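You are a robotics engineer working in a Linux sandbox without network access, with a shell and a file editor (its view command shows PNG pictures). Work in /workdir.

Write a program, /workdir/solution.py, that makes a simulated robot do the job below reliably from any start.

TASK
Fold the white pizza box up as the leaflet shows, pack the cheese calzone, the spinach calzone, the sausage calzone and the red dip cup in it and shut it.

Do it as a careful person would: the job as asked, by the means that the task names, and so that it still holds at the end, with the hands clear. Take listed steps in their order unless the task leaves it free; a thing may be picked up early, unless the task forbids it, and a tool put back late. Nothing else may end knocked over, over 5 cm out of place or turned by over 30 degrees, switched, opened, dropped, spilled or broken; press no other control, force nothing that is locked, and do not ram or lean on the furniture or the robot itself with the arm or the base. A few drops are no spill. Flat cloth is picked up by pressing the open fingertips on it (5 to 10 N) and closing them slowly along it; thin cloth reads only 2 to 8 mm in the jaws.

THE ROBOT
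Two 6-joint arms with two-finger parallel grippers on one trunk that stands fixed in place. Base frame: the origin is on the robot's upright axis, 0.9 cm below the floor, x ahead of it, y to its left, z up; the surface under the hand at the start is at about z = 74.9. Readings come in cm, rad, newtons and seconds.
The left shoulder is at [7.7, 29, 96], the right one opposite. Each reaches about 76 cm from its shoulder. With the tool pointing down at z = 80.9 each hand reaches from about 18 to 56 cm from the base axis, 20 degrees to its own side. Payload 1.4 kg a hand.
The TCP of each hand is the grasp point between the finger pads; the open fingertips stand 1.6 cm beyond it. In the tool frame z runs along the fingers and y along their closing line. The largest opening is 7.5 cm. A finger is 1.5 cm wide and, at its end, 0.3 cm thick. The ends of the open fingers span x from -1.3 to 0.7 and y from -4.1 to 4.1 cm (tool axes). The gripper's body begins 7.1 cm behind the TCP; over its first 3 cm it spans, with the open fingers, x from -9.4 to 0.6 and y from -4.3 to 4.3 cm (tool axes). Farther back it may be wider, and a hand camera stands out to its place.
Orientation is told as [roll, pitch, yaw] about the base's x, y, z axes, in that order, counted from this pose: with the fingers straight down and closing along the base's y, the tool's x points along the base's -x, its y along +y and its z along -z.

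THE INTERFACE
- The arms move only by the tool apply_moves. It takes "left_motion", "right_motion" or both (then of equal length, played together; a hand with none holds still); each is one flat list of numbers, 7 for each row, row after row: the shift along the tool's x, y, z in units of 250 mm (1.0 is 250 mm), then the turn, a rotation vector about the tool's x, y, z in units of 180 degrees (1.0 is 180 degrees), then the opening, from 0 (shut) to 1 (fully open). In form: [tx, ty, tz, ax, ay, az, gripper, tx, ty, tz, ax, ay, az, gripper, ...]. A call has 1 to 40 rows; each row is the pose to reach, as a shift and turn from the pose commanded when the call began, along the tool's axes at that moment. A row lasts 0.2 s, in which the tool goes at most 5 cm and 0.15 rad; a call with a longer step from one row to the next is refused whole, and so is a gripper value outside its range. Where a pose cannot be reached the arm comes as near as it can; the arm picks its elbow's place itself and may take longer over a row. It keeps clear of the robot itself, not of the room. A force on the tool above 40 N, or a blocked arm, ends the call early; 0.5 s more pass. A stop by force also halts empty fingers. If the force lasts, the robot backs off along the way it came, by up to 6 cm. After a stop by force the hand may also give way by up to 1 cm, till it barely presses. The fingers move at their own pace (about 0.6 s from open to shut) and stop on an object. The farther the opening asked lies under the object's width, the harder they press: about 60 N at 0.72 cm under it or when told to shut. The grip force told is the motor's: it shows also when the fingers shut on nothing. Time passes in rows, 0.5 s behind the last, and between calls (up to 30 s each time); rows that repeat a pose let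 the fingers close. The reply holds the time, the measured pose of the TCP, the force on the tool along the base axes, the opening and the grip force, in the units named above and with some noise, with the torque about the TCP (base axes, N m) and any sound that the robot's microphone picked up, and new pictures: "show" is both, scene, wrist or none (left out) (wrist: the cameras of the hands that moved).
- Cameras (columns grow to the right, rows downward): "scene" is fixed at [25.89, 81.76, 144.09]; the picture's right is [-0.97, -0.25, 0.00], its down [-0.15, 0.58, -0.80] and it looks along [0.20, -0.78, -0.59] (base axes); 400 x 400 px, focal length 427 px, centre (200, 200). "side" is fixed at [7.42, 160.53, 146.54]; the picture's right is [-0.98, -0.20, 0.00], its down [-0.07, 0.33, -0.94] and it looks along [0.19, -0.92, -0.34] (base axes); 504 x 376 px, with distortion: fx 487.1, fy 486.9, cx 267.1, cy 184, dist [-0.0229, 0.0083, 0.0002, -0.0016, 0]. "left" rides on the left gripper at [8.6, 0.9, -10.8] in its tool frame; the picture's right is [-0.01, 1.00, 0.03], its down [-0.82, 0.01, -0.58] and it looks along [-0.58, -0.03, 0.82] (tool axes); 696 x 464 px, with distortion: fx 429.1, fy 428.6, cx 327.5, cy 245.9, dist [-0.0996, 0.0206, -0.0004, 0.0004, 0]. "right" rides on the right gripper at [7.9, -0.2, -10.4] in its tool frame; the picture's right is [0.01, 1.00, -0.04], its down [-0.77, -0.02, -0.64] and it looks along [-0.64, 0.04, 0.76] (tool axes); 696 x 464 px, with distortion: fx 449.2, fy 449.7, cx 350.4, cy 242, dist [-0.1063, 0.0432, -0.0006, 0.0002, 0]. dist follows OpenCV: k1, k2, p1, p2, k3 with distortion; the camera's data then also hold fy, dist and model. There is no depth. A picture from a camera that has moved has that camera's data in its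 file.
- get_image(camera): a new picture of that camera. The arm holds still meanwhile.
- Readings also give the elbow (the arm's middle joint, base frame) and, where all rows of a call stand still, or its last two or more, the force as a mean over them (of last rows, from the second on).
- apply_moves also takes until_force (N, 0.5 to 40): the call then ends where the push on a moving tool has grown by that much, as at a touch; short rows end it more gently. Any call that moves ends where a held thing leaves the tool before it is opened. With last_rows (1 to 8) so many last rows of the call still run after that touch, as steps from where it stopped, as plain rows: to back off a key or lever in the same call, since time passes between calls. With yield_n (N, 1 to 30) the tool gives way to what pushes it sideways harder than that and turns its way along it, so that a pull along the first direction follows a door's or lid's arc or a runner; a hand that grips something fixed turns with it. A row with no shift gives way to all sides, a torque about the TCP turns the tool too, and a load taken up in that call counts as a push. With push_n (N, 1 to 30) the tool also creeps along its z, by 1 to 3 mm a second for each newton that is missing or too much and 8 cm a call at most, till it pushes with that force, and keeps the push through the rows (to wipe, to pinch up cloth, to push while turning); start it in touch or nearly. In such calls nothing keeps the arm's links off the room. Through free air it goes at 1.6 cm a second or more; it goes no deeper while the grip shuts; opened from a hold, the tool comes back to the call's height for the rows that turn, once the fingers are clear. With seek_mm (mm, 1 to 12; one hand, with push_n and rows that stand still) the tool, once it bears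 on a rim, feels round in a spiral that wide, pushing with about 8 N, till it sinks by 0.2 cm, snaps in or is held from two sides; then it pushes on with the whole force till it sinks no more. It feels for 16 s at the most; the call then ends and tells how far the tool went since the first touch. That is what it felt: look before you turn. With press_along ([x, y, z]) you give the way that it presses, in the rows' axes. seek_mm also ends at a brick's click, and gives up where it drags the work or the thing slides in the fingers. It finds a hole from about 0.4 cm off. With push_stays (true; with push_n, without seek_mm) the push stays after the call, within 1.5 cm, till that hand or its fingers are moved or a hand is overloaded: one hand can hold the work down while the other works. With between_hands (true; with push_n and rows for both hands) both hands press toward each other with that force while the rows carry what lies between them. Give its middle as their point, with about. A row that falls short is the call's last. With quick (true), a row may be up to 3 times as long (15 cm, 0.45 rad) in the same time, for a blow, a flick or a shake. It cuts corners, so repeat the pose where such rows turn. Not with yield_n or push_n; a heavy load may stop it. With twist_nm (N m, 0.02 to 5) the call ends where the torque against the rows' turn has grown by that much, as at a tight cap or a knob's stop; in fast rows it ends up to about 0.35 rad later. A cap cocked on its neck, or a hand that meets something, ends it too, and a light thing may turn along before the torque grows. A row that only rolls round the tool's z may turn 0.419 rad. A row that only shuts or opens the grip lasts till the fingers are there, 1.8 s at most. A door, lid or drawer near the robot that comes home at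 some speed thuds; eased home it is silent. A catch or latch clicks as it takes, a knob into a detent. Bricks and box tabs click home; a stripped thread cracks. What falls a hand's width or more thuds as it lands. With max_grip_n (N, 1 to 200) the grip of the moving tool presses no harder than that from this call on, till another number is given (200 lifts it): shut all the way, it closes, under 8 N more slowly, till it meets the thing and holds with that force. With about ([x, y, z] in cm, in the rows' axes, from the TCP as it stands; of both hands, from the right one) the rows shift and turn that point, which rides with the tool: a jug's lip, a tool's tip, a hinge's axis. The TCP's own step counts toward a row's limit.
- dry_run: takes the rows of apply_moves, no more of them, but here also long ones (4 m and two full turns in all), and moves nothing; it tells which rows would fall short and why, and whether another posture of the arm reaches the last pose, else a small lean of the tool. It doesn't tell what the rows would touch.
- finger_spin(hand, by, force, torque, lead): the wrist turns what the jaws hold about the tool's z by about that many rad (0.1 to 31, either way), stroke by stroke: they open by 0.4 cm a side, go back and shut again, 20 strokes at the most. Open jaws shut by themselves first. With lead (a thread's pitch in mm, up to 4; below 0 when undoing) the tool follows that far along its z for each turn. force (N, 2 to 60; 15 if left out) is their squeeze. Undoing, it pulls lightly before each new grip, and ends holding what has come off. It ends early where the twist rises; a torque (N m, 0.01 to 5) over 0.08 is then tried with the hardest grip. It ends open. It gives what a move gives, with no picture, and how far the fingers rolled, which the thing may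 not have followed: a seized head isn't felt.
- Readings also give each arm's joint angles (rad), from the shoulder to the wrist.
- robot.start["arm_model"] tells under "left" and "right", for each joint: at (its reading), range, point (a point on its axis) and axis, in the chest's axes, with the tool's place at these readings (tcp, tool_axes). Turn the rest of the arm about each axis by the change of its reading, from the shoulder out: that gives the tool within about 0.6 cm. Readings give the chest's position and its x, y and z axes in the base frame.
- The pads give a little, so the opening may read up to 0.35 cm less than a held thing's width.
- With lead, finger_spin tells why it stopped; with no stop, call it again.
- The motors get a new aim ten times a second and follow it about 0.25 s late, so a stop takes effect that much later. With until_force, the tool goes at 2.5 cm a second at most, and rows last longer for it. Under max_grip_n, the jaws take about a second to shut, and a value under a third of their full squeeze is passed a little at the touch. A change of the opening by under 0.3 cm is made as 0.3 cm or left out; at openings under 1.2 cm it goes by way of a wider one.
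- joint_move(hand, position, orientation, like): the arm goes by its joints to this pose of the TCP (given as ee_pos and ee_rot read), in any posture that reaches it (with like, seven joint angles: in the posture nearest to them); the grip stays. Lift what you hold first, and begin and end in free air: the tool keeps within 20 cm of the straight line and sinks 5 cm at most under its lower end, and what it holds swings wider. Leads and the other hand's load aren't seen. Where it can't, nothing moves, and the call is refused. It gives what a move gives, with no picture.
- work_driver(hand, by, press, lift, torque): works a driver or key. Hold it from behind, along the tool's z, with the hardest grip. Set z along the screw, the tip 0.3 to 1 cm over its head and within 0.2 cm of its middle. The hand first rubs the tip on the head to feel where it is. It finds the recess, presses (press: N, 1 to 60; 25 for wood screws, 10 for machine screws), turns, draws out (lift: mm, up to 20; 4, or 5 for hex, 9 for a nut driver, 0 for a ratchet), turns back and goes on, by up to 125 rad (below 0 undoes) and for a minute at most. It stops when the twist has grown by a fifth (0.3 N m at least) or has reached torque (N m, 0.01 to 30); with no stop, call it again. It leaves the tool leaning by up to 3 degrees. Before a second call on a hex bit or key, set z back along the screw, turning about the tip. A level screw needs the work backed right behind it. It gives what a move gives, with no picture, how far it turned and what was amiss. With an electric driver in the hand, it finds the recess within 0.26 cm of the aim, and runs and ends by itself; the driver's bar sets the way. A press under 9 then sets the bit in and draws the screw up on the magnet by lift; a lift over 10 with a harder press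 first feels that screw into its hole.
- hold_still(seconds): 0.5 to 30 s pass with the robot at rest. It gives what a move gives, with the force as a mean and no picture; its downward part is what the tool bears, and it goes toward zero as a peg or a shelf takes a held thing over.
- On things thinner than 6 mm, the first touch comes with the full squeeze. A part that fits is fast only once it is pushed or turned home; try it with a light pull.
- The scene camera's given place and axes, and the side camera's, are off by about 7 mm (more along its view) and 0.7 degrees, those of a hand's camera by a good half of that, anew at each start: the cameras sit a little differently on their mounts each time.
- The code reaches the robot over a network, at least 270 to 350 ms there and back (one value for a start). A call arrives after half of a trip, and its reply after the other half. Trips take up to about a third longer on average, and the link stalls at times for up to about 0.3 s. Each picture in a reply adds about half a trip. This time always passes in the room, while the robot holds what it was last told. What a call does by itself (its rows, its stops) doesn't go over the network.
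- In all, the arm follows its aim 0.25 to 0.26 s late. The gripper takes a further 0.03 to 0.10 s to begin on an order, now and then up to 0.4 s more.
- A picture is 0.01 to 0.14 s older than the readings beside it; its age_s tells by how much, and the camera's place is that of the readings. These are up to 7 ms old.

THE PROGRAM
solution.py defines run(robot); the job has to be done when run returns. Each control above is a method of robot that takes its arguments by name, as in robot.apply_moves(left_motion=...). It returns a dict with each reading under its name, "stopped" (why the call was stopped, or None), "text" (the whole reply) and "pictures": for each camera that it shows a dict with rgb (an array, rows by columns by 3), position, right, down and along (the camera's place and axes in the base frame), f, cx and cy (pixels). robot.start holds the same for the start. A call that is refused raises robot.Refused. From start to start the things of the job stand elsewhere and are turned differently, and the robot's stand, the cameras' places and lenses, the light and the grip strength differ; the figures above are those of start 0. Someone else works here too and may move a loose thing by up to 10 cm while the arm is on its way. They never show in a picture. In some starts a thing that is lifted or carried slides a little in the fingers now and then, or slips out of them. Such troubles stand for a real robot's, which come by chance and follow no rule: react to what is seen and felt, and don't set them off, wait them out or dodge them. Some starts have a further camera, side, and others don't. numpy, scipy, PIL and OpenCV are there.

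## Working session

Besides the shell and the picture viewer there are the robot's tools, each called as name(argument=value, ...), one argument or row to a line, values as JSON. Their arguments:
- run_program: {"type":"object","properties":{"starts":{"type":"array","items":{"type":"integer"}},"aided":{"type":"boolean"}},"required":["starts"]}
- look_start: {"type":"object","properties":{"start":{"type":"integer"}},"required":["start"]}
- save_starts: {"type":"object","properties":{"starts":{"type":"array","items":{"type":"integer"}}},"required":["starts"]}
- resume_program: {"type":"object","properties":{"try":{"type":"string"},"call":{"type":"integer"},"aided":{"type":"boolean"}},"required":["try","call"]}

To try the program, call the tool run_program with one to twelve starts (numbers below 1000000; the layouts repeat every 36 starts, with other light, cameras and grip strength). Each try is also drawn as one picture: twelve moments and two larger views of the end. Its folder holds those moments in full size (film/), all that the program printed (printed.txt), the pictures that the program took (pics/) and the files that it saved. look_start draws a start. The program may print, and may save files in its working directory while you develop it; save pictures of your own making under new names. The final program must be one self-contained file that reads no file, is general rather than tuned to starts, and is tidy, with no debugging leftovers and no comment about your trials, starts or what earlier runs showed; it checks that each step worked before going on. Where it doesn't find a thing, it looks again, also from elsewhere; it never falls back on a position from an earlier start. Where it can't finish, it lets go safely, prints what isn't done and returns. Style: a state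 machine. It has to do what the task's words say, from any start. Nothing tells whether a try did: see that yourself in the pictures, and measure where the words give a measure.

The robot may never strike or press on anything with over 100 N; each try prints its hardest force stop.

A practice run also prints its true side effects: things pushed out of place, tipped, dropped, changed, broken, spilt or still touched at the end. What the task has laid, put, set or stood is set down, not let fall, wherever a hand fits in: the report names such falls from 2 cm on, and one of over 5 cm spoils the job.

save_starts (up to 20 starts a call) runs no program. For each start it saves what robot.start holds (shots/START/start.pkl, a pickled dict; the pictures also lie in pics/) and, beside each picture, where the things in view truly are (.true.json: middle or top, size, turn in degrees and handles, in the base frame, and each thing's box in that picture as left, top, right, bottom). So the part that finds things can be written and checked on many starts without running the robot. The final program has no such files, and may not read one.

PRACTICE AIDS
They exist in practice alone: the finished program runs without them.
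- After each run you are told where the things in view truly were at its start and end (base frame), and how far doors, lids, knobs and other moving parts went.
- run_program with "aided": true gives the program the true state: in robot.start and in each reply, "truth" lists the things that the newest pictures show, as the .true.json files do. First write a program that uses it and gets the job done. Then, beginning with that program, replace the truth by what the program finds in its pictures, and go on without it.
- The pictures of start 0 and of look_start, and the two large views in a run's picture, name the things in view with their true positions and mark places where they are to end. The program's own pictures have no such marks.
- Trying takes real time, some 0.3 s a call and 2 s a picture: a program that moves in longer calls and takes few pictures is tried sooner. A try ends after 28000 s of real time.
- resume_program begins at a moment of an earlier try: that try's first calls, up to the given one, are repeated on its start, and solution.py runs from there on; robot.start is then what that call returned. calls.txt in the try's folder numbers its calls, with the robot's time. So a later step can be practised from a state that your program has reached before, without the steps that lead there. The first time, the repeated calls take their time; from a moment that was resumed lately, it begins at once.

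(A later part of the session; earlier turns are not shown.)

run_program(
  starts=[443,444,445,446,447,448,449,450,451,452,453,454],
  aided=true,
)

```text
start 443: the program ran to its end; ended at 2263 s after 710 calls; force stops 0; side effects: none; picture: runs/105_start443/film.png
truly, at the start (base frame, cm): white pizza box middle [35.1, 24.9, 74.3], turned -179.0 degrees; cheese calzone middle [57.2, -20.5, 75.1], turned 58.0 degrees; white pizza box inside top [35.1, 24.8, 74.4], turned -179.0 degrees; spinach calzone middle [48.1, 52.4, 75.1], turned 96.0 degrees; sausage calzone middle [30.3, 55.9, 75.1], turned -27.0 degrees; red dip cup middle [35.5, -21.8, 75.4], turned -22.0 degrees; white pizza box right front ear middle [22.1, 38.0, 74.3], turned to -0.0 degrees (shut 90.0, open 0.0); white pizza box right side middle [22.3, 24.7, 74.3], turned to 0.0 degrees (shut 90.0, open 0.0); white pizza box front wall middle [34.9, 38.2, 74.3], turned to -0.0 degrees (shut 90.0, open 0.0); white pizza box wall top middle [34.9, 41.2, 74.3], turned to -0.0 degrees (shut 90.0, open 0.0); white pizza box inner wall middle [34.8, 44.2, 74.3], turned to 0.0 degrees (shut 90.0, open 0.0); white pizza box lid flap middle [35.8, -13.5, 74.3], turned to 0.0 degrees (shut 90.0, open 0.0); white pizza box right back ear middle [22.6, 11.5, 74.3], turned to 0.0 degrees (shut 90.0, open 0.0); white pizza box left front ear middle [47.7, 38.4, 74.3], turned to -0.0 degrees (shut 90.0, open 0.0); white pizza box left side middle [48.0, 25.1, 74.3], turned to 0.0 degrees (shut 90.0, open 0.0); white pizza box back wall middle [35.4, 11.6, 74.3], turned to -0.0 degrees (shut 90.0, open 0.0)
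truly, at the end (base frame, cm): white pizza box middle [40.3, 6.9, 74.3], turned 178.0 degrees; cheese calzone middle [34.9, 9.6, 75.4], turned -94.0 degrees; white pizza box inside top [40.3, 6.7, 74.4], turned 178.0 degrees; spinach calzone middle [36.7, 1.5, 75.4], turned -2.0 degrees; sausage calzone middle [45.6, 2.5, 75.4], turned -93.0 degrees; white pizza box right front ear middle [33.5, 17.5, 76.9], turned to 89.6 degrees (shut 90.0, open 0.0); white pizza box wall top middle [40.7, 17.2, 79.6], turned to 80.0 degrees (shut 90.0, open 0.0); white pizza box front wall middle [40.7, 17.6, 76.9], turned to 89.6 degrees (shut 90.0, open 0.0); white pizza box inner wall middle [40.7, 16.9, 77.1], turned to 99.1 degrees (shut 90.0, open 0.0); white pizza box lid flap middle [40.7, 16.4, 77.3], turned to 87.4 degrees (shut 90.0, open 0.0); white pizza box left front ear middle [47.9, 16.9, 76.9], turned to 89.6 degrees (shut 90.0, open 0.0); white pizza box right side middle [30.1, 7.3, 76.9], turned to 89.6 degrees (shut 90.0, open 0.0); white pizza box right lid wing middle [30.6, 6.9, 77.4], turned to 89.2 degrees (shut 90.0, open 0.0); white pizza box lid middle [40.3, 6.2, 79.5], turned to 92.4 degrees (shut 90.0, open 0.0); filling hopper middle [64.5, -55.1, 77.4], turned 96.0 degrees
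truly, parts that move: white pizza box right front ear turns from 90 (shut) to 0 (open) degrees: -0 at the start, -14.3 to 164.3 on the way, 89.6 at the end; white pizza box right side turns from 90 (shut) to 0 (open) degrees: 0 at the start, 0 to 141.5 on the way, 89.6 at the end; white pizza box front wall turns from 90 (shut) to 0 (open) degrees: -0 at the start, -9.7 to 91.8 on the way, 89.6 at the end; white pizza box wall top turns from 90 (shut) to 0 (open) degrees: -0 at the start, -0.5 to 80.6 on the way, 80 at the end; white pizza box inner wall turns from 90 (shut) to 0 (open) degrees: 0 at the start, 0 to 123.9 on the way, 99.1 at the end; white pizza box lid flap turns from 90 (shut) to 0 (open) degrees: 0 at the start, 0 to 138.5 on the way, 87.4 at the end; white pizza box right back ear turns from 90 (shut) to 0 (open) degrees: 0 at the start, -14.3 to 172 on the way, 90.5 at the end; white pizza box left front ear turns from 90 (shut) to 0 (open) degrees: -0 at the start, -9.5 to 149.2 on the way, 89.6 at the end
[710] END CHECK faults 1 cpu 244

start 444: the program ran to its end; ended at 2112 s after 640 calls; force stops 0; side effects: none; picture: runs/105_start444/film.png
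truly, at the start (base frame, cm): white pizza box middle [38.2, 0.2, 74.5], turned 161.0 degrees; cheese calzone middle [32.9, -48.0, 75.4], turned 39.0 degrees; white pizza box inside top [38.2, 0.1, 74.7], turned 161.0 degrees; spinach calzone middle [47.1, 36.2, 75.4], turned -89.0 degrees; sausage calzone middle [70.1, 27.4, 75.4], turned -158.0 degrees; red dip cup middle [45.0, -43.1, 75.7], turned -61.0 degrees; white pizza box lid middle [29.5, -24.4, 74.5], turned to 0.0 degrees (shut 90.0, open 0.0); white pizza box right front ear middle [30.6, 17.0, 74.5], turned to -0.0 degrees (shut 90.0, open 0.0); white pizza box right side middle [26.1, 4.5, 74.5], turned to 0.0 degrees (shut 90.0, open 0.0); white pizza box back wall middle [33.8, -12.3, 74.5], turned to -0.0 degrees (shut 90.0, open 0.0); white pizza box left lid wing middle [40.5, -28.7, 74.5], turned to 0.0 degrees (shut 90.0, open 0.0); white pizza box front wall middle [42.7, 12.8, 74.5], turned to -0.0 degrees (shut 90.0, open 0.0); white pizza box left back ear middle [45.9, -16.5, 74.5], turned to 0.0 degrees (shut 90.0, open 0.0); white pizza box wall top middle [43.7, 15.6, 74.5], turned to -0.0 degrees (shut 90.0, open 0.0); white pizza box right lid wing middle [18.3, -20.8, 74.5], turned to 0.0 degrees (shut 90.0, open 0.0); white pizza box inner wall middle [44.7, 18.4, 74.5], turned to 0.0 degrees (shut 90.0, open 0.0)
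truly, at the end (base frame, cm): white pizza box middle [43.2, 14.7, 74.5], turned 178.0 degrees; cheese calzone middle [48.3, 10.2, 75.7], turned 88.0 degrees; white pizza box inside top [43.2, 14.5, 74.7], turned 178.0 degrees; spinach calzone middle [46.5, 19.7, 75.7], turned 178.0 degrees; sausage calzone middle [38.1, 17.6, 75.7], turned 88.0 degrees; red dip cup middle [37.7, 8.8, 76.0], turned -33.0 degrees; white pizza box right front ear middle [36.3, 25.3, 77.2], turned to 89.6 degrees (shut 90.0, open 0.0); white pizza box wall top middle [43.6, 25.0, 79.9], turned to 81.4 degrees (shut 90.0, open 0.0); white pizza box front wall middle [43.6, 25.4, 77.2], turned to 89.5 degrees (shut 90.0, open 0.0); white pizza box inner wall middle [43.5, 24.7, 77.3], turned to 97.8 degrees (shut 90.0, open 0.0); white pizza box lid flap middle [43.5, 24.2, 77.0], turned to 86.2 degrees (shut 90.0, open 0.0); white pizza box right side middle [33.0, 15.0, 77.2], turned to 89.6 degrees (shut 90.0, open 0.0); white pizza box right lid wing middle [33.5, 14.7, 77.4], turned to 89.8 degrees (shut 90.0, open 0.0); filling hopper middle [40.9, -70.9, 77.6], turned 83.0 degrees; white pizza box left front ear middle [50.8, 24.8, 77.2], turned to 89.6 degrees (shut 90.0, open 0.0); white pizza box lid middle [43.2, 14.0, 79.5], turned to 93.7 degrees (shut 90.0, open 0.0)
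truly, parts that move: white pizza box lid turns from 90 (shut) to 0 (open) degrees: 0 at the start, -3.7 to 94 on the way, 93.7 at the end; white pizza box right front ear turns from 90 (shut) to 0 (open) degrees: -0 at the start, -24.3 to 146.8 on the way, 89.6 at the end; white pizza box right side turns from 90 (shut) to 0 (open) degrees: 0 at the start, 0 to 145.2 on the way, 89.6 at the end; white pizza box back wall turns from 90 (shut) to 0 (open) degrees: -0 at the start, -0.5 to 90.5 on the way, 88.1 at the end; white pizza box left lid wing turns from 90 (shut) to 0 (open) degrees: 0 at the start, 0 to 172 on the way, 92.9 at the end; white pizza box front wall turns from 90 (shut) to 0 (open) degrees: -0 at the start, -0.1 to 91 on the way, 89.5 at the end; white pizza box left back ear turns from 90 (shut) to 0 (open) degrees: 0 at the start, -17.2 to 169.2 on the way, 91.7 at the end; white pizza box wall top turns from 90 (shut) to 0 (open) degrees: -0 at the start, -0 to 81.9 on the way, 81.4 at the end
[640] END CHECK faults 0 cpu 262

start 445: the program ran to its end; ended at 2036 s after 619 calls; force stops 0; side effects: none; picture: runs/105_start445/film.png
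truly, at the start (base frame, cm): white pizza box middle [45.4, 5.5, 74.2], turned -177.0 degrees; cheese calzone middle [24.8, 33.7, 75.1], turned -105.0 degrees; white pizza box inside top [45.4, 5.4, 74.4], turned -177.0 degrees; spinach calzone middle [63.7, -50.8, 75.1], turned 0.0 degrees; sausage calzone middle [57.8, 42.8, 75.1], turned 89.0 degrees; red dip cup middle [51.8, -41.0, 75.4], turned -89.0 degrees; white pizza box right lid wing middle [35.2, -21.6, 74.2], turned to 0.0 degrees (shut 90.0, open 0.0); white pizza box right back ear middle [33.4, -8.4, 74.2], turned to 0.0 degrees (shut 90.0, open 0.0); white pizza box lid middle [46.9, -20.5, 74.2], turned to 0.0 degrees (shut 90.0, open 0.0); white pizza box back wall middle [46.2, -7.8, 74.2], turned to -0.0 degrees (shut 90.0, open 0.0); white pizza box right side middle [32.6, 4.8, 74.2], turned to 0.0 degrees (shut 90.0, open 0.0); white pizza box right front ear middle [31.8, 18.0, 74.2], turned to -0.0 degrees (shut 90.0, open 0.0); white pizza box lid flap middle [47.7, -32.9, 74.2], turned to 0.0 degrees (shut 90.0, open 0.0); white pizza box left lid wing middle [58.7, -20.2, 74.2], turned to 0.0 degrees (shut 90.0, open 0.0); white pizza box left back ear middle [58.9, -6.9, 74.2], turned to 0.0 degrees (shut 90.0, open 0.0); white pizza box front wall middle [44.6, 18.8, 74.2], turned to -0.0 degrees (shut 90.0, open 0.0)
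truly, at the end (base frame, cm): white pizza box middle [44.4, 15.9, 74.2], turned 178.0 degrees; cheese calzone middle [47.4, 21.1, 75.4], turned 179.0 degrees; white pizza box inside top [44.4, 15.7, 74.4], turned 178.0 degrees; spinach calzone middle [49.3, 11.5, 75.4], turned 87.0 degrees; sausage calzone middle [39.5, 19.1, 75.4], turned -93.0 degrees; red dip cup middle [39.0, 10.1, 75.7], turned -61.0 degrees; white pizza box right front ear middle [37.6, 26.5, 76.9], turned to 89.6 degrees (shut 90.0, open 0.0); white pizza box wall top middle [44.8, 26.2, 79.6], turned to 80.2 degrees (shut 90.0, open 0.0); white pizza box front wall middle [44.8, 26.5, 76.9], turned to 89.6 degrees (shut 90.0, open 0.0); white pizza box inner wall middle [44.8, 25.8, 77.0], turned to 98.9 degrees (shut 90.0, open 0.0); white pizza box lid flap middle [44.8, 25.4, 76.6], turned to 85.8 degrees (shut 90.0, open 0.0); white pizza box right side middle [34.3, 16.2, 76.9], turned to 89.6 degrees (shut 90.0, open 0.0); white pizza box right lid wing middle [34.7, 15.8, 77.1], turned to 89.8 degrees (shut 90.0, open 0.0); white pizza box left front ear middle [52.0, 25.9, 76.9], turned to 89.6 degrees (shut 90.0, open 0.0); white pizza box lid middle [44.4, 15.2, 79.2], turned to 94.0 degrees (shut 90.0, open 0.0); white pizza box left lid wing middle [54.1, 15.1, 77.1], turned to 90.5 degrees (shut 90.0, open 0.0)
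truly, parts that move: white pizza box right lid wing turns from 90 (shut) to 0 (open) degrees: 0 at the start, 0 to 172 on the way, 89.8 at the end; white pizza box right back ear turns from 90 (shut) to 0 (open) degrees: 0 at the start, -17.8 to 172 on the way, 90.1 at the end; white pizza box lid turns from 90 (shut) to 0 (open) degrees: 0 at the start, -3.5 to 94 on the way, 94 at the end; white pizza box back wall turns from 90 (shut) to 0 (open) degrees: -0 at the start, -0.2 to 90.5 on the way, 87.8 at the end; white pizza box right side turns from 90 (shut) to 0 (open) degrees: 0 at the start, 0 to 142.7 on the way, 89.6 at the end; white pizza box right front ear turns from 90 (shut) to 0 (open) degrees: -0 at the start, -17.8 to 165 on the way, 89.6 at the end; white pizza box lid flap turns from 90 (shut) to 0 (open) degrees: 0 at the start, 0 to 127.1 on the way, 85.8 at the end; white pizza box left lid wing turns from 90 (shut) to 0 (open) degrees: 0 at the start, 0 to 157.4 on the way, 90.5 at the end
[619] END CHECK faults 0 cpu 245

start 446: the program ran to its end; ended at 2154 s after 667 calls; force stops 0; side effects: none; picture: runs/105_start446/film.png
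truly, at the start (base frame, cm): white pizza box middle [30.9, 7.0, 74.5], turned -141.0 degrees; cheese calzone middle [47.7, 41.8, 75.4], turned -4.0 degrees; white pizza box inside top [31.0, 6.9, 74.6], turned -141.0 degrees; spinach calzone middle [32.7, 47.2, 75.4], turned -72.0 degrees; sausage calzone middle [60.7, -30.0, 75.4], turned -110.0 degrees; red dip cup middle [51.5, -45.1, 75.6], turned -151.0 degrees; white pizza box left side middle [40.9, 15.1, 74.5], turned to 0.0 degrees (shut 90.0, open 0.0); white pizza box left front ear middle [32.5, 25.4, 74.5], turned to -0.0 degrees (shut 90.0, open 0.0); white pizza box front wall middle [22.5, 17.4, 74.5], turned to -0.0 degrees (shut 90.0, open 0.0); white pizza box wall top middle [20.6, 19.7, 74.5], turned to -0.0 degrees (shut 90.0, open 0.0); white pizza box inner wall middle [18.8, 22.0, 74.5], turned to 0.0 degrees (shut 90.0, open 0.0); white pizza box left back ear middle [49.2, 4.7, 74.5], turned to 0.0 degrees (shut 90.0, open 0.0); white pizza box back wall middle [39.3, -3.4, 74.5], turned to -0.0 degrees (shut 90.0, open 0.0); white pizza box right side middle [20.9, -1.0, 74.5], turned to 0.0 degrees (shut 90.0, open 0.0); leaflet middle [67.9, 14.2, 87.6], turned -80.0 degrees; filling hopper middle [48.3, -62.3, 77.6], turned 61.0 degrees
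truly, at the end (base frame, cm): white pizza box middle [42.0, 14.4, 74.5], turned -180.0 degrees; cheese calzone middle [38.6, 8.6, 75.7], turned 0.0 degrees; white pizza box inside top [42.0, 14.2, 74.6], turned -180.0 degrees; spinach calzone middle [36.5, 17.0, 75.7], turned -90.0 degrees; sausage calzone middle [47.1, 10.2, 75.7], turned -91.0 degrees; red dip cup middle [47.4, 19.5, 75.9], turned -120.0 degrees; white pizza box wall top middle [41.9, 24.8, 79.9], turned to 82.3 degrees (shut 90.0, open 0.0); white pizza box front wall middle [41.9, 25.1, 77.2], turned to 89.5 degrees (shut 90.0, open 0.0); white pizza box inner wall middle [41.9, 24.4, 77.3], turned to 96.8 degrees (shut 90.0, open 0.0); white pizza box lid flap middle [41.9, 23.9, 77.1], turned to 86.4 degrees (shut 90.0, open 0.0); filling hopper middle [48.3, -62.3, 77.6], turned 61.0 degrees; white pizza box left front ear middle [49.2, 24.8, 77.2], turned to 89.6 degrees (shut 90.0, open 0.0); white pizza box right side middle [31.8, 14.3, 77.2], turned to 89.6 degrees (shut 90.0, open 0.0); white pizza box right lid wing middle [32.3, 13.9, 77.5], turned to 89.9 degrees (shut 90.0, open 0.0); white pizza box lid middle [42.0, 13.7, 79.6], turned to 93.5 degrees (shut 90.0, open 0.0); yellow finger guard middle [56.2, -68.0, 77.5], turned 79.0 degrees
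truly, parts that move: white pizza box left side turns from 90 (shut) to 0 (open) degrees: 0 at the start, 0 to 142.9 on the way, 89.6 at the end; white pizza box left front ear turns from 90 (shut) to 0 (open) degrees: -0 at the start, -18.3 to 158.6 on the way, 89.6 at the end; white pizza box front wall turns from 90 (shut) to 0 (open) degrees: -0 at the start, -0.1 to 91.1 on the way, 89.5 at the end; white pizza box wall top turns from 90 (shut) to 0 (open) degrees: -0 at the start, -0.4 to 82.8 on the way, 82.3 at the end; white pizza box inner wall turns from 90 (shut) to 0 (open) degrees: 0 at the start, -0.1 to 123.5 on the way, 96.8 at the end; white pizza box left back ear turns from 90 (shut) to 0 (open) degrees: 0 at the start, -18.3 to 169.7 on the way, 89.9 at the end; white pizza box back wall turns from 90 (shut) to 0 (open) degrees: -0 at the start, -0.1 to 90.5 on the way, 87.8 at the end; white pizza box right side turns from 90 (shut) to 0 (open) degrees: 0 at the start, 0 to 142 on the way, 89.6 at the end
[667] END CHECK faults 0 cpu 250

start 447: the program ran to its end; ended at 2064 s after 671 calls; force stops 0; side effects: none; picture: runs/105_start447/film.png
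truly, at the start (base frame, cm): white pizza box middle [43.3, 8.7, 73.8], turned -155.0 degrees; cheese calzone middle [51.0, 50.4, 74.6], turned 96.0 degrees; white pizza box inside top [43.4, 8.6, 73.9], turned -155.0 degrees; spinach calzone middle [46.3, -35.0, 74.6], turned -2.0 degrees; sausage calzone middle [41.3, 47.8, 74.6], turned -18.0 degrees; red dip cup middle [28.8, -19.1, 74.9], turned 60.0 degrees; white pizza box inner wall middle [35.2, 26.2, 73.8], turned to 0.0 degrees (shut 90.0, open 0.0); white pizza box wall top middle [36.4, 23.5, 73.8], turned to -0.0 degrees (shut 90.0, open 0.0); white pizza box front wall middle [37.7, 20.8, 73.8], turned to -0.0 degrees (shut 90.0, open 0.0); white pizza box right front ear middle [26.1, 15.3, 73.8], turned to -0.0 degrees (shut 90.0, open 0.0); white pizza box left front ear middle [49.3, 26.1, 73.8], turned to -0.0 degrees (shut 90.0, open 0.0); white pizza box right side middle [31.7, 3.3, 73.8], turned to 0.0 degrees (shut 90.0, open 0.0); white pizza box right back ear middle [37.3, -8.7, 73.8], turned to 0.0 degrees (shut 90.0, open 0.0); white pizza box left side middle [54.9, 14.1, 73.8], turned to 0.0 degrees (shut 90.0, open 0.0); white pizza box back wall middle [49.0, -3.4, 73.8], turned to -0.0 degrees (shut 90.0, open 0.0); white pizza box right lid wing middle [43.8, -20.3, 73.8], turned to 0.0 degrees (shut 90.0, open 0.0)
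truly, at the end (base frame, cm): white pizza box middle [44.6, 15.0, 73.8], turned 177.0 degrees; cheese calzone middle [39.4, 18.4, 74.9], turned -93.0 degrees; white pizza box inside top [44.6, 14.9, 73.9], turned 177.0 degrees; spinach calzone middle [49.5, 11.5, 74.9], turned 79.0 degrees; sausage calzone middle [40.6, 9.2, 74.9], turned -2.0 degrees; red dip cup middle [50.0, 19.6, 75.2], turned 22.0 degrees; white pizza box right front ear middle [37.8, 25.7, 76.4], turned to 89.6 degrees (shut 90.0, open 0.0); white pizza box wall top middle [45.1, 25.4, 79.1], turned to 81.9 degrees (shut 90.0, open 0.0); white pizza box front wall middle [45.1, 25.7, 76.4], turned to 89.5 degrees (shut 90.0, open 0.0); white pizza box inner wall middle [45.0, 25.0, 76.5], turned to 97.3 degrees (shut 90.0, open 0.0); white pizza box lid flap middle [45.0, 24.6, 76.2], turned to 88.4 degrees (shut 90.0, open 0.0); white pizza box right side middle [34.4, 15.5, 76.4], turned to 89.5 degrees (shut 90.0, open 0.0); white pizza box right lid wing middle [34.8, 15.3, 76.6], turned to 88.9 degrees (shut 90.0, open 0.0); white pizza box left front ear middle [52.3, 25.0, 76.4], turned to 89.6 degrees (shut 90.0, open 0.0); white pizza box lid middle [44.6, 14.5, 78.7], turned to 91.9 degrees (shut 90.0, open 0.0)
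truly, parts that move: white pizza box inner wall turns from 90 (shut) to 0 (open) degrees: 0 at the start, -0.5 to 124.2 on the way, 97.3 at the end; white pizza box wall top turns from 90 (shut) to 0 (open) degrees: -0 at the start, -0 to 82.2 on the way, 81.9 at the end; white pizza box front wall turns from 90 (shut) to 0 (open) degrees: -0 at the start, -9.3 to 91.1 on the way, 89.5 at the end; white pizza box right front ear turns from 90 (shut) to 0 (open) degrees: -0 at the start, -18.2 to 156.1 on the way, 89.6 at the end; white pizza box left front ear turns from 90 (shut) to 0 (open) degrees: -0 at the start, -7.8 to 147.3 on the way, 89.6 at the end; white pizza box right side turns from 90 (shut) to 0 (open) degrees: 0 at the start, 0 to 142.9 on the way, 89.5 at the end; white pizza box right back ear turns from 90 (shut) to 0 (open) degrees: 0 at the start, -18.2 to 172 on the way, 91.4 at the end; white pizza box left side turns from 90 (shut) to 0 (open) degrees: 0 at the start, 0 to 138.4 on the way, 89.4 at the end
[671] END CHECK faults 1 cpu 237

start 448: the program ran to its end; ended at 2257 s after 671 calls; force stops 0; side effects: none; picture: runs/105_start448/film.png
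truly, at the start (base frame, cm): white pizza box middle [37.2, 24.8, 75.0], turned -155.0 degrees; cheese calzone middle [43.7, 60.2, 75.9], turned -10.0 degrees; white pizza box inside top [37.3, 24.6, 75.2], turned -155.0 degrees; spinach calzone middle [20.3, 53.2, 75.9], turned 77.0 degrees; sausage calzone middle [50.4, -25.7, 75.9], turned -153.0 degrees; red dip cup middle [40.4, -31.3, 76.2], turned -75.0 degrees; white pizza box inner wall middle [29.2, 42.2, 75.0], turned to 0.0 degrees (shut 90.0, open 0.0); white pizza box wall top middle [30.4, 39.6, 75.0], turned to -0.0 degrees (shut 90.0, open 0.0); white pizza box front wall middle [31.7, 36.9, 75.0], turned to -0.0 degrees (shut 90.0, open 0.0); white pizza box left front ear middle [43.3, 42.1, 75.0], turned to -0.0 degrees (shut 90.0, open 0.0); white pizza box right front ear middle [20.1, 31.4, 75.0], turned to -0.0 degrees (shut 90.0, open 0.0); white pizza box left side middle [48.9, 30.1, 75.0], turned to 0.0 degrees (shut 90.0, open 0.0); white pizza box right side middle [25.6, 19.4, 75.0], turned to 0.0 degrees (shut 90.0, open 0.0); white pizza box right lid wing middle [37.6, -4.2, 75.0], turned to 0.0 degrees (shut 90.0, open 0.0); white pizza box lid flap middle [53.3, -10.2, 75.0], turned to 0.0 degrees (shut 90.0, open 0.0); white pizza box back wall middle [42.8, 12.6, 75.0], turned to -0.0 degrees (shut 90.0, open 0.0)
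truly, at the end (base frame, cm): white pizza box middle [40.2, 7.0, 75.0], turned 178.0 degrees; cheese calzone middle [35.0, 11.3, 76.2], turned -89.0 degrees; white pizza box inside top [40.2, 6.9, 75.2], turned 178.0 degrees; spinach calzone middle [45.6, 2.8, 76.2], turned 89.0 degrees; sausage calzone middle [43.2, 12.0, 76.2], turned -4.0 degrees; red dip cup middle [34.8, 0.8, 76.5], turned -48.0 degrees; white pizza box right front ear middle [33.3, 17.6, 77.7], turned to 89.6 degrees (shut 90.0, open 0.0); white pizza box wall top middle [40.5, 17.4, 80.4], turned to 80.3 degrees (shut 90.0, open 0.0); white pizza box front wall middle [40.6, 17.7, 77.7], turned to 89.6 degrees (shut 90.0, open 0.0); white pizza box lid flap middle [40.5, 16.5, 78.6], turned to 88.4 degrees (shut 90.0, open 0.0); white pizza box inner wall middle [40.5, 17.0, 77.8], turned to 98.8 degrees (shut 90.0, open 0.0); white pizza box left front ear middle [47.8, 17.1, 77.7], turned to 89.6 degrees (shut 90.0, open 0.0); white pizza box right lid wing middle [30.5, 7.0, 78.5], turned to 89.4 degrees (shut 90.0, open 0.0); white pizza box right side middle [30.0, 7.4, 77.7], turned to 89.4 degrees (shut 90.0, open 0.0); white pizza box lid middle [40.2, 6.3, 80.6], turned to 91.1 degrees (shut 90.0, open 0.0)
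truly, parts that move: white pizza box inner wall turns from 90 (shut) to 0 (open) degrees: 0 at the start, 0 to 123.5 on the way, 98.8 at the end; white pizza box wall top turns from 90 (shut) to 0 (open) degrees: -0 at the start, -0 to 81.7 on the way, 80.3 at the end; white pizza box front wall turns from 90 (shut) to 0 (open) degrees: -0 at the start, -10.3 to 91.2 on the way, 89.6 at the end; white pizza box left front ear turns from 90 (shut) to 0 (open) degrees: -0 at the start, -13.8 to 149.6 on the way, 89.6 at the end; white pizza box right front ear turns from 90 (shut) to 0 (open) degrees: -0 at the start, -14.8 to 158.7 on the way, 89.6 at the end; white pizza box left side turns from 90 (shut) to 0 (open) degrees: 0 at the start, 0 to 141.3 on the way, 89.4 at the end; white pizza box right side turns from 90 (shut) to 0 (open) degrees: 0 at the start, 0 to 141.8 on the way, 89.4 at the end; white pizza box right lid wing turns from 90 (shut) to 0 (open) degrees: 0 at the start, 0 to 158.9 on the way, 89.4 at the end
[671] END CHECK faults 2 cpu 282

start 449: the program ran to its end; ended at 2356 s after 717 calls; force stops 1, the hardest at 40 N; side effects: none; picture: runs/105_start449/film.png
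truly, at the start (base frame, cm): white pizza box middle [43.8, 6.2, 75.1], turned -168.0 degrees; cheese calzone middle [25.9, 32.6, 76.0], turned -116.0 degrees; white pizza box inside top [43.9, 6.1, 75.2], turned -168.0 degrees; spinach calzone middle [46.2, 42.6, 76.0], turned 97.0 degrees; sausage calzone middle [65.9, -33.4, 76.0], turned -55.0 degrees; red dip cup middle [38.4, -35.6, 76.2], turned -74.0 degrees; white pizza box right back ear middle [34.1, -9.4, 75.1], turned to 0.0 degrees (shut 90.0, open 0.0); white pizza box right lid wing middle [37.8, -22.1, 75.1], turned to 0.0 degrees (shut 90.0, open 0.0); white pizza box right side middle [31.3, 3.5, 75.1], turned to 0.0 degrees (shut 90.0, open 0.0); white pizza box right front ear middle [28.6, 16.5, 75.1], turned to -0.0 degrees (shut 90.0, open 0.0); white pizza box back wall middle [46.6, -6.8, 75.1], turned to -0.0 degrees (shut 90.0, open 0.0); white pizza box lid middle [49.3, -19.3, 75.1], turned to 0.0 degrees (shut 90.0, open 0.0); white pizza box front wall middle [41.1, 19.3, 75.1], turned to -0.0 degrees (shut 90.0, open 0.0); white pizza box wall top middle [40.4, 22.2, 75.1], turned to -0.0 degrees (shut 90.0, open 0.0); white pizza box inner wall middle [39.8, 25.1, 75.1], turned to 0.0 degrees (shut 90.0, open 0.0); white pizza box lid flap middle [51.9, -31.4, 75.1], turned to 0.0 degrees (shut 90.0, open 0.0)
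truly, at the end (base frame, cm): white pizza box middle [42.6, 13.6, 75.1], turned 178.0 degrees; cheese calzone middle [45.1, 18.4, 76.3], turned 176.0 degrees; white pizza box inside top [42.6, 13.5, 75.2], turned 178.0 degrees; spinach calzone middle [38.9, 8.1, 76.3], turned -2.0 degrees; sausage calzone middle [37.3, 16.3, 76.3], turned 90.0 degrees; red dip cup middle [48.0, 8.2, 76.5], turned 77.0 degrees; white pizza box right front ear middle [35.7, 24.2, 77.8], turned to 89.6 degrees (shut 90.0, open 0.0); white pizza box wall top middle [42.9, 24.0, 80.4], turned to 82.1 degrees (shut 90.0, open 0.0); white pizza box front wall middle [42.9, 24.3, 77.8], turned to 89.5 degrees (shut 90.0, open 0.0); white pizza box inner wall middle [42.9, 23.6, 77.9], turned to 97.0 degrees (shut 90.0, open 0.0); white pizza box lid flap middle [42.9, 23.2, 77.5], turned to 88.3 degrees (shut 90.0, open 0.0); white pizza box right side middle [32.4, 14.0, 77.8], turned to 89.4 degrees (shut 90.0, open 0.0); white pizza box right lid wing middle [32.8, 13.7, 77.9], turned to 88.9 degrees (shut 90.0, open 0.0); white pizza box left front ear middle [50.1, 23.7, 77.8], turned to 89.6 degrees (shut 90.0, open 0.0); white pizza box lid middle [42.5, 13.1, 80.1], turned to 91.9 degrees (shut 90.0, open 0.0); white pizza box left lid wing middle [51.9, 13.1, 78.0], turned to 99.9 degrees (shut 90.0, open 0.0)
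truly, parts that move: white pizza box right back ear turns from 90 (shut) to 0 (open) degrees: 0 at the start, -16 to 171 on the way, 89.6 at the end; white pizza box right lid wing turns from 90 (shut) to 0 (open) degrees: 0 at the start, 0 to 172 on the way, 88.9 at the end; white pizza box right side turns from 90 (shut) to 0 (open) degrees: 0 at the start, 0 to 142.1 on the way, 89.4 at the end; white pizza box right front ear turns from 90 (shut) to 0 (open) degrees: -0 at the start, -16.1 to 153.1 on the way, 89.6 at the end; white pizza box back wall turns from 90 (shut) to 0 (open) degrees: -0 at the start, -0.1 to 90.5 on the way, 90 at the end; white pizza box lid turns from 90 (shut) to 0 (open) degrees: 0 at the start, -3.5 to 91.9 on the way, 91.9 at the end; white pizza box front wall turns from 90 (shut) to 0 (open) degrees: -0 at the start, -2.8 to 91.1 on the way, 89.5 at the end; white pizza box wall top turns from 90 (shut) to 0 (open) degrees: -0 at the start, -0 to 82.6 on the way, 82.1 at the end
[717] END CHECK faults 3 cpu 254

start 450: the program ran to its end; ended at 1966 s after 607 calls; force stops 0; side effects: none; picture: runs/105_start450/film.png
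truly, at the start (base frame, cm): white pizza box middle [39.9, 17.2, 74.6], turned 179.0 degrees; cheese calzone middle [41.4, 52.7, 75.5], turned -9.0 degrees; white pizza box inside top [39.9, 17.0, 74.7], turned 179.0 degrees; spinach calzone middle [53.3, 48.8, 75.5], turned 56.0 degrees; sausage calzone middle [35.0, -42.9, 75.5], turned 136.0 degrees; red dip cup middle [29.2, -29.8, 75.7], turned 164.0 degrees; white pizza box right front ear middle [27.4, 30.8, 74.6], turned to -0.0 degrees (shut 90.0, open 0.0); white pizza box right side middle [27.1, 17.5, 74.6], turned to 0.0 degrees (shut 90.0, open 0.0); white pizza box front wall middle [40.2, 30.5, 74.6], turned to -0.0 degrees (shut 90.0, open 0.0); white pizza box wall top middle [40.3, 33.5, 74.6], turned to -0.0 degrees (shut 90.0, open 0.0); white pizza box inner wall middle [40.4, 36.4, 74.6], turned to 0.0 degrees (shut 90.0, open 0.0); white pizza box lid flap middle [39.0, -21.3, 74.6], turned to 0.0 degrees (shut 90.0, open 0.0); white pizza box right back ear middle [26.8, 4.3, 74.6], turned to 0.0 degrees (shut 90.0, open 0.0); white pizza box left front ear middle [53.0, 30.1, 74.6], turned to -0.0 degrees (shut 90.0, open 0.0); white pizza box left side middle [52.7, 16.9, 74.6], turned to 0.0 degrees (shut 90.0, open 0.0); white pizza box back wall middle [39.6, 3.9, 74.6], turned to -0.0 degrees (shut 90.0, open 0.0)
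truly, at the end (base frame, cm): white pizza box middle [46.7, 15.4, 74.6], turned 178.0 degrees; cheese calzone middle [43.0, 9.6, 75.8], turned -2.0 degrees; white pizza box inside top [46.7, 15.2, 74.7], turned 178.0 degrees; spinach calzone middle [41.4, 19.1, 75.8], turned -92.0 degrees; sausage calzone middle [49.6, 20.2, 75.8], turned -3.0 degrees; red dip cup middle [52.2, 8.9, 76.0], turned 127.0 degrees; white pizza box right front ear middle [39.9, 26.0, 77.3], turned to 89.6 degrees (shut 90.0, open 0.0); white pizza box wall top middle [47.1, 25.7, 79.9], turned to 81.0 degrees (shut 90.0, open 0.0); white pizza box front wall middle [47.1, 26.1, 77.2], turned to 89.5 degrees (shut 90.0, open 0.0); white pizza box inner wall middle [47.1, 25.4, 77.4], turned to 98.2 degrees (shut 90.0, open 0.0); white pizza box lid flap middle [47.1, 24.9, 77.0], turned to 85.8 degrees (shut 90.0, open 0.0); white pizza box right side middle [36.6, 15.8, 77.2], turned to 89.6 degrees (shut 90.0, open 0.0); white pizza box right lid wing middle [37.0, 15.4, 77.4], turned to 88.8 degrees (shut 90.0, open 0.0); white pizza box left front ear middle [54.4, 25.4, 77.3], turned to 89.6 degrees (shut 90.0, open 0.0); white pizza box lid middle [46.7, 14.7, 79.5], turned to 94.1 degrees (shut 90.0, open 0.0); filling hopper middle [60.2, -63.2, 77.7], turned 92.0 degrees
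truly, parts that move: white pizza box right front ear turns from 90 (shut) to 0 (open) degrees: -0 at the start, -17.8 to 156.1 on the way, 89.6 at the end; white pizza box right side turns from 90 (shut) to 0 (open) degrees: 0 at the start, 0 to 142.7 on the way, 89.6 at the end; white pizza box front wall turns from 90 (shut) to 0 (open) degrees: -0 at the start, -11.7 to 91.2 on the way, 89.5 at the end; white pizza box wall top turns from 90 (shut) to 0 (open) degrees: -0 at the start, -0.4 to 81.3 on the way, 81 at the end; white pizza box inner wall turns from 90 (shut) to 0 (open) degrees: 0 at the start, 0 to 124.5 on the way, 98.2 at the end; white pizza box lid flap turns from 90 (shut) to 0 (open) degrees: 0 at the start, 0 to 133.8 on the way, 85.8 at the end; white pizza box right back ear turns from 90 (shut) to 0 (open) degrees: 0 at the start, -17.8 to 172 on the way, 89.6 at the end; white pizza box left front ear turns from 90 (shut) to 0 (open) degrees: -0 at the start, -9.9 to 149.8 on the way, 89.6 at the end
[607] END CHECK faults 0 cpu 239

start 451: the program ran to its end; ended at 2576 s after 924 calls; force stops 0; side effects: none; picture: runs/105_start451/film.png
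truly, at the start (base frame, cm): white pizza box middle [49.1, 9.8, 74.9], turned 173.0 degrees; cheese calzone middle [46.2, 35.3, 75.8], turned -166.0 degrees; white pizza box inside top [49.1, 9.6, 75.1], turned 173.0 degrees; spinach calzone middle [65.7, 48.4, 75.8], turned 109.0 degrees; sausage calzone middle [65.0, -41.9, 75.8], turned 44.0 degrees; red dip cup middle [66.8, -30.0, 76.1], turned -57.0 degrees; white pizza box right side middle [36.4, 11.3, 74.9], turned to 0.0 degrees (shut 90.0, open 0.0); white pizza box right back ear middle [34.8, -1.9, 74.9], turned to 0.0 degrees (shut 90.0, open 0.0); white pizza box right front ear middle [37.9, 24.5, 74.9], turned to -0.0 degrees (shut 90.0, open 0.0); white pizza box right lid wing middle [34.3, -15.1, 74.9], turned to 0.0 degrees (shut 90.0, open 0.0); white pizza box back wall middle [47.5, -3.4, 74.9], turned to -0.0 degrees (shut 90.0, open 0.0); white pizza box front wall middle [50.7, 23.0, 74.9], turned to -0.0 degrees (shut 90.0, open 0.0); white pizza box lid middle [46.0, -16.1, 74.9], turned to 0.0 degrees (shut 90.0, open 0.0); white pizza box wall top middle [51.0, 26.0, 74.9], turned to -0.0 degrees (shut 90.0, open 0.0); white pizza box inner wall middle [51.4, 28.9, 74.9], turned to -0.0 degrees (shut 90.0, open 0.0); white pizza box lid flap middle [44.6, -28.4, 74.9], turned to 0.0 degrees (shut 90.0, open 0.0)
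truly, at the end (base frame, cm): white pizza box middle [52.6, 15.1, 74.9], turned 170.0 degrees; cheese calzone middle [56.3, 19.7, 76.1], turned 170.0 degrees; white pizza box inside top [52.6, 14.9, 75.1], turned 170.0 degrees; spinach calzone middle [48.2, -39.2, 75.8], turned 120.0 degrees; sausage calzone middle [47.9, 18.0, 76.1], turned 80.0 degrees; red dip cup middle [56.9, 8.3, 76.4], turned -17.0 degrees; white pizza box right front ear middle [47.2, 26.5, 77.6], turned to 89.7 degrees (shut 90.0, open 0.0); white pizza box lid flap middle [46.1, -21.4, 77.0], turned to 68.1 degrees (shut 90.0, open 0.0); white pizza box right side middle [42.5, 16.9, 77.6], turned to 88.7 degrees (shut 90.0, open 0.0); white pizza box wall top middle [54.4, 25.3, 80.3], turned to 80.4 degrees (shut 90.0, open 0.0); white pizza box front wall middle [54.5, 25.6, 77.6], turned to 89.5 degrees (shut 90.0, open 0.0); white pizza box inner wall middle [54.3, 24.9, 77.7], turned to 98.8 degrees (shut 90.0, open 0.0); white pizza box right lid wing middle [38.6, -9.3, 77.0], turned to 96.0 degrees (shut 90.0, open 0.0); white pizza box left front ear middle [61.6, 24.0, 77.6], turned to 89.6 degrees (shut 90.0, open 0.0)
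truly, parts that move: white pizza box right side turns from 90 (shut) to 0 (open) degrees: 0 at the start, 0 to 142.6 on the way, 88.7 at the end; white pizza box right back ear turns from 90 (shut) to 0 (open) degrees: 0 at the start, -17.4 to 172 on the way, 94.6 at the end; white pizza box right front ear turns from 90 (shut) to 0 (open) degrees: -0 at the start, -17.4 to 154.2 on the way, 89.7 at the end; white pizza box right lid wing turns from 90 (shut) to 0 (open) degrees: 0 at the start, 0 to 167.3 on the way, 96 at the end; white pizza box back wall turns from 90 (shut) to 0 (open) degrees: -0 at the start, -6.3 to 0.7 on the way, -0 at the end; white pizza box front wall turns from 90 (shut) to 0 (open) degrees: -0 at the start, -0.1 to 91.7 on the way, 89.5 at the end; white pizza box lid turns from 90 (shut) to 0 (open) degrees: 0 at the start, -0.1 to 5 on the way, 0 at the end; white pizza box wall top turns from 90 (shut) to 0 (open) degrees: -0 at the start, -0.6 to 80.6 on the way, 80.4 at the end
Not done: pack the food, look the packed box over, shut the lid, check the shut box. Last trouble: left arm: stopped in row 11 (left hand): the held thing left the tool; the commanded pose is now the measured one.
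[924] END PACK faults 1 cpu 237

start 452: the program ran to its end; ended at 2134 s after 654 calls; force stops 0; side effects: none; picture: runs/105_start452/film.png
truly, at the start (base frame, cm): white pizza box middle [41.6, 26.4, 73.8], turned 143.0 degrees; cheese calzone middle [68.8, 51.7, 74.6], turned -152.0 degrees; white pizza box inside top [41.5, 26.2, 73.9], turned 143.0 degrees; spinach calzone middle [56.4, -12.0, 74.6], turned 165.0 degrees; sausage calzone middle [29.7, 53.6, 74.6], turned 14.0 degrees; red dip cup middle [61.7, -35.3, 74.9], turned -72.0 degrees; white pizza box lid middle [25.8, 5.6, 73.8], turned to -0.0 degrees (shut 90.0, open 0.0); white pizza box left lid wing middle [35.0, -1.9, 73.8], turned to 0.0 degrees (shut 90.0, open 0.0); white pizza box lid flap middle [18.4, -4.3, 73.8], turned to -0.0 degrees (shut 90.0, open 0.0); white pizza box right lid wing middle [16.2, 12.4, 73.8], turned to 0.0 degrees (shut 90.0, open 0.0); white pizza box back wall middle [33.6, 15.8, 73.8], turned to -0.0 degrees (shut 90.0, open 0.0); white pizza box left back ear middle [43.8, 8.1, 73.8], turned to 0.0 degrees (shut 90.0, open 0.0); white pizza box right side middle [31.4, 34.1, 73.8], turned to 0.0 degrees (shut 90.0, open 0.0); white pizza box right back ear middle [23.4, 23.5, 73.8], turned to 0.0 degrees (shut 90.0, open 0.0); white pizza box right front ear middle [39.4, 44.7, 73.8], turned to 0.0 degrees (shut 90.0, open 0.0); white pizza box front wall middle [49.7, 37.0, 73.8], turned to -0.0 degrees (shut 90.0, open 0.0)
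truly, at the end (base frame, cm): white pizza box middle [44.4, 14.6, 73.8], turned -179.0 degrees; cheese calzone middle [49.8, 11.3, 74.9], turned 93.0 degrees; white pizza box inside top [44.4, 14.4, 73.9], turned -179.0 degrees; spinach calzone middle [47.0, 19.6, 74.9], turned 1.0 degrees; sausage calzone middle [41.1, 8.5, 74.9], turned 2.0 degrees; red dip cup middle [38.9, 19.6, 75.2], turned 19.0 degrees; white pizza box right front ear middle [36.9, 24.8, 76.4], turned to 89.6 degrees (shut 90.0, open 0.0); white pizza box wall top middle [44.2, 24.9, 79.1], turned to 81.7 degrees (shut 90.0, open 0.0); white pizza box front wall middle [44.2, 25.3, 76.4], turned to 89.5 degrees (shut 90.0, open 0.0); white pizza box inner wall middle [44.2, 24.6, 76.6], turned to 97.5 degrees (shut 90.0, open 0.0); white pizza box lid flap middle [44.2, 24.1, 76.3], turned to 86.5 degrees (shut 90.0, open 0.0); white pizza box left front ear middle [51.4, 25.1, 76.4], turned to 89.6 degrees (shut 90.0, open 0.0); white pizza box right side middle [34.3, 14.4, 76.4], turned to 89.6 degrees (shut 90.0, open 0.0); white pizza box right lid wing middle [34.7, 14.0, 76.7], turned to 90.0 degrees (shut 90.0, open 0.0); white pizza box lid middle [44.4, 13.9, 78.8], turned to 93.4 degrees (shut 90.0, open 0.0); white pizza box left lid wing middle [53.8, 14.5, 76.7], turned to 99.5 degrees (shut 90.0, open 0.0)
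truly, parts that move: white pizza box lid turns from 90 (shut) to 0 (open) degrees: -0 at the start, -3.5 to 93.4 on the way, 93.4 at the end; white pizza box left lid wing turns from 90 (shut) to 0 (open) degrees: 0 at the start, 0 to 172 on the way, 99.5 at the end; white pizza box lid flap turns from 90 (shut) to 0 (open) degrees: -0 at the start, -0.1 to 148.3 on the way, 86.5 at the end; white pizza box right lid wing turns from 90 (shut) to 0 (open) degrees: 0 at the start, 0 to 172 on the way, 90 at the end; white pizza box back wall turns from 90 (shut) to 0 (open) degrees: -0 at the start, -5.3 to 90.6 on the way, 88.2 at the end; white pizza box left back ear turns from 90 (shut) to 0 (open) degrees: 0 at the start, -8.2 to 172 on the way, 93.8 at the end; white pizza box right side turns from 90 (shut) to 0 (open) degrees: 0 at the start, 0 to 140.7 on the way, 89.6 at the end; white pizza box right back ear turns from 90 (shut) to 0 (open) degrees: 0 at the start, -12.6 to 172 on the way, 92.6 at the end
[654] END CHECK faults 1 cpu 240

start 453: the program ran to its end; ended at 2015 s after 647 calls; force stops 0; side effects: none; picture: runs/105_start453/film.png
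truly, at the start (base frame, cm): white pizza box middle [49.9, 4.8, 74.5], turned 153.0 degrees; cheese calzone middle [71.8, 36.2, 75.4], turned -106.0 degrees; white pizza box inside top [49.8, 4.6, 74.7], turned 153.0 degrees; spinach calzone middle [31.7, -42.6, 75.4], turned 174.0 degrees; sausage calzone middle [46.0, 39.8, 75.4], turned -56.0 degrees; red dip cup middle [57.3, -47.8, 75.7], turned 101.0 degrees; white pizza box right lid wing middle [27.3, -13.4, 74.5], turned to 0.0 degrees (shut 90.0, open 0.0); white pizza box right back ear middle [32.5, -1.1, 74.5], turned to 0.0 degrees (shut 90.0, open 0.0); white pizza box lid middle [37.9, -18.5, 74.5], turned to 0.0 degrees (shut 90.0, open 0.0); white pizza box back wall middle [43.8, -7.1, 74.5], turned to -0.0 degrees (shut 90.0, open 0.0); white pizza box lid flap middle [32.3, -29.4, 74.5], turned to 0.0 degrees (shut 90.0, open 0.0); white pizza box right side middle [38.5, 10.6, 74.5], turned to 0.0 degrees (shut 90.0, open 0.0); white pizza box left lid wing middle [48.3, -24.2, 74.5], turned to 0.0 degrees (shut 90.0, open 0.0); white pizza box left back ear middle [55.2, -12.9, 74.5], turned to 0.0 degrees (shut 90.0, open 0.0); white pizza box right front ear middle [44.6, 22.4, 74.5], turned to -0.0 degrees (shut 90.0, open 0.0); white pizza box left side middle [61.3, -1.1, 74.5], turned to 0.0 degrees (shut 90.0, open 0.0)
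truly, at the end (base frame, cm): white pizza box middle [42.7, 17.1, 74.5], turned 180.0 degrees; cheese calzone middle [48.2, 13.8, 75.7], turned 90.0 degrees; white pizza box inside top [42.7, 16.9, 74.7], turned 180.0 degrees; spinach calzone middle [37.5, 20.3, 75.7], turned -91.0 degrees; sausage calzone middle [39.5, 11.1, 75.7], turned -1.0 degrees; red dip cup middle [47.9, 21.6, 76.0], turned -22.0 degrees; white pizza box right front ear middle [35.5, 27.5, 77.2], turned to 89.6 degrees (shut 90.0, open 0.0); white pizza box wall top middle [42.8, 27.5, 79.9], turned to 80.9 degrees (shut 90.0, open 0.0); white pizza box front wall middle [42.8, 27.8, 77.2], turned to 89.5 degrees (shut 90.0, open 0.0); white pizza box inner wall middle [42.8, 27.1, 77.3], turned to 98.3 degrees (shut 90.0, open 0.0); white pizza box lid flap middle [42.8, 26.6, 77.0], turned to 85.8 degrees (shut 90.0, open 0.0); white pizza box right side middle [32.5, 17.2, 77.2], turned to 89.6 degrees (shut 90.0, open 0.0); white pizza box right lid wing middle [33.0, 16.8, 77.4], turned to 89.8 degrees (shut 90.0, open 0.0); white pizza box left front ear middle [50.0, 27.4, 77.2], turned to 89.6 degrees (shut 90.0, open 0.0); white pizza box lid middle [42.7, 16.4, 79.5], turned to 94.0 degrees (shut 90.0, open 0.0); white pizza box left lid wing middle [52.0, 16.6, 77.4], turned to 99.2 degrees (shut 90.0, open 0.0)
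truly, parts that move: white pizza box right lid wing turns from 90 (shut) to 0 (open) degrees: 0 at the start, 0 to 172 on the way, 89.8 at the end; white pizza box right back ear turns from 90 (shut) to 0 (open) degrees: 0 at the start, -68.6 to 170 on the way, 89.5 at the end; white pizza box lid turns from 90 (shut) to 0 (open) degrees: 0 at the start, -3.6 to 94 on the way, 94 at the end; white pizza box back wall turns from 90 (shut) to 0 (open) degrees: -0 at the start, -0.4 to 90.5 on the way, 87.8 at the end; white pizza box lid flap turns from 90 (shut) to 0 (open) degrees: 0 at the start, 0 to 126 on the way, 85.8 at the end; white pizza box right side turns from 90 (shut) to 0 (open) degrees: 0 at the start, 0 to 158.1 on the way, 89.6 at the end; white pizza box left lid wing turns from 90 (shut) to 0 (open) degrees: 0 at the start, 0 to 172 on the way, 99.2 at the end; white pizza box left back ear turns from 90 (shut) to 0 (open) degrees: 0 at the start, -10.4 to 172 on the way, 89.9 at the end
[647] END CHECK faults 0 cpu 227

start 454: the program did not end by itself; ended at 1779 s after 590 calls; force stops 0; side effects: calzone meat was dropped, not set down; sausage calzone was let fall 6 cm into its place; picture: runs/105_start454/film.png
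truly, at the start (base frame, cm): white pizza box middle [41.6, 22.0, 73.5], turned -177.0 degrees; cheese calzone middle [31.1, -35.8, 74.4], turned 66.0 degrees; white pizza box inside top [41.6, 21.9, 73.7], turned -177.0 degrees; spinach calzone middle [27.0, 52.6, 74.4], turned 132.0 degrees; sausage calzone middle [55.5, 52.8, 74.4], turned 137.0 degrees; red dip cup middle [32.7, -17.6, 74.7], turned -81.0 degrees; white pizza box front wall middle [41.0, 35.4, 73.5], turned to -0.0 degrees (shut 90.0, open 0.0); white pizza box wall top middle [40.8, 38.3, 73.5], turned to -0.0 degrees (shut 90.0, open 0.0); white pizza box right lid wing middle [31.0, -5.0, 73.5], turned to 0.0 degrees (shut 90.0, open 0.0); white pizza box right back ear middle [29.4, 8.2, 73.5], turned to 0.0 degrees (shut 90.0, open 0.0); white pizza box inner wall middle [40.7, 41.3, 73.5], turned to 0.0 degrees (shut 90.0, open 0.0); white pizza box right front ear middle [28.2, 34.7, 73.5], turned to -0.0 degrees (shut 90.0, open 0.0); white pizza box right side middle [28.8, 21.5, 73.5], turned to 0.0 degrees (shut 90.0, open 0.0); white pizza box lid middle [42.8, -4.1, 73.5], turned to 0.0 degrees (shut 90.0, open 0.0); white pizza box left front ear middle [53.8, 35.9, 73.5], turned to -0.0 degrees (shut 90.0, open 0.0); white pizza box back wall middle [42.2, 8.7, 73.5], turned to -0.0 degrees (shut 90.0, open 0.0)
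truly, at the end (base frame, cm): white pizza box middle [42.4, 15.3, 73.5], turned 178.0 degrees; cheese calzone middle [37.2, 18.4, 74.7], turned -91.0 degrees; white pizza box inside top [42.3, 15.2, 73.7], turned 178.0 degrees; spinach calzone middle [39.0, 9.5, 74.7], turned -3.0 degrees; sausage calzone middle [47.8, 10.0, 74.7], turned 85.0 degrees; red dip cup middle [47.7, 19.8, 75.0], turned -26.0 degrees; white pizza box right front ear middle [35.5, 26.0, 76.2], turned to 89.8 degrees (shut 90.0, open 0.0); white pizza box wall top middle [42.8, 25.7, 78.9], turned to 82.4 degrees (shut 90.0, open 0.0); white pizza box front wall middle [42.8, 26.0, 76.2], turned to 89.5 degrees (shut 90.0, open 0.0); white pizza box inner wall middle [42.8, 25.3, 76.3], turned to 96.8 degrees (shut 90.0, open 0.0); white pizza box lid flap middle [40.8, -21.6, 75.6], turned to 71.3 degrees (shut 90.0, open 0.0); white pizza box right side middle [32.2, 15.8, 76.2], turned to 88.8 degrees (shut 90.0, open 0.0); white pizza box left front ear middle [50.1, 25.4, 76.2], turned to 89.6 degrees (shut 90.0, open 0.0); white pizza box right lid wing middle [31.6, -10.7, 75.6], turned to 92.5 degrees (shut 90.0, open 0.0); filling hopper middle [61.7, -58.3, 76.6], turned 93.0 degrees; white pizza box lid middle [41.2, -10.8, 73.5], turned to -0.0 degrees (shut 90.0, open 0.0)
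truly, parts that move: white pizza box front wall turns from 90 (shut) to 0 (open) degrees: -0 at the start, -11.6 to 91.4 on the way, 89.5 at the end; white pizza box wall top turns from 90 (shut) to 0 (open) degrees: -0 at the start, -0 to 82.7 on the way, 82.4 at the end; white pizza box right lid wing turns from 90 (shut) to 0 (open) degrees: 0 at the start, 0 to 172 on the way, 92.5 at the end; white pizza box right back ear turns from 90 (shut) to 0 (open) degrees: 0 at the start, -24.2 to 172 on the way, 96 at the end; white pizza box inner wall turns from 90 (shut) to 0 (open) degrees: 0 at the start, -0.1 to 125 on the way, 96.8 at the end; white pizza box right front ear turns from 90 (shut) to 0 (open) degrees: -0 at the start, -24.2 to 169.2 on the way, 89.8 at the end; white pizza box right side turns from 90 (shut) to 0 (open) degrees: 0 at the start, 0 to 145.1 on the way, 88.8 at the end; white pizza box lid turns from 90 (shut) to 0 (open) degrees: 0 at the start, -0.1 to 0.6 on the way, -0 at the end
```

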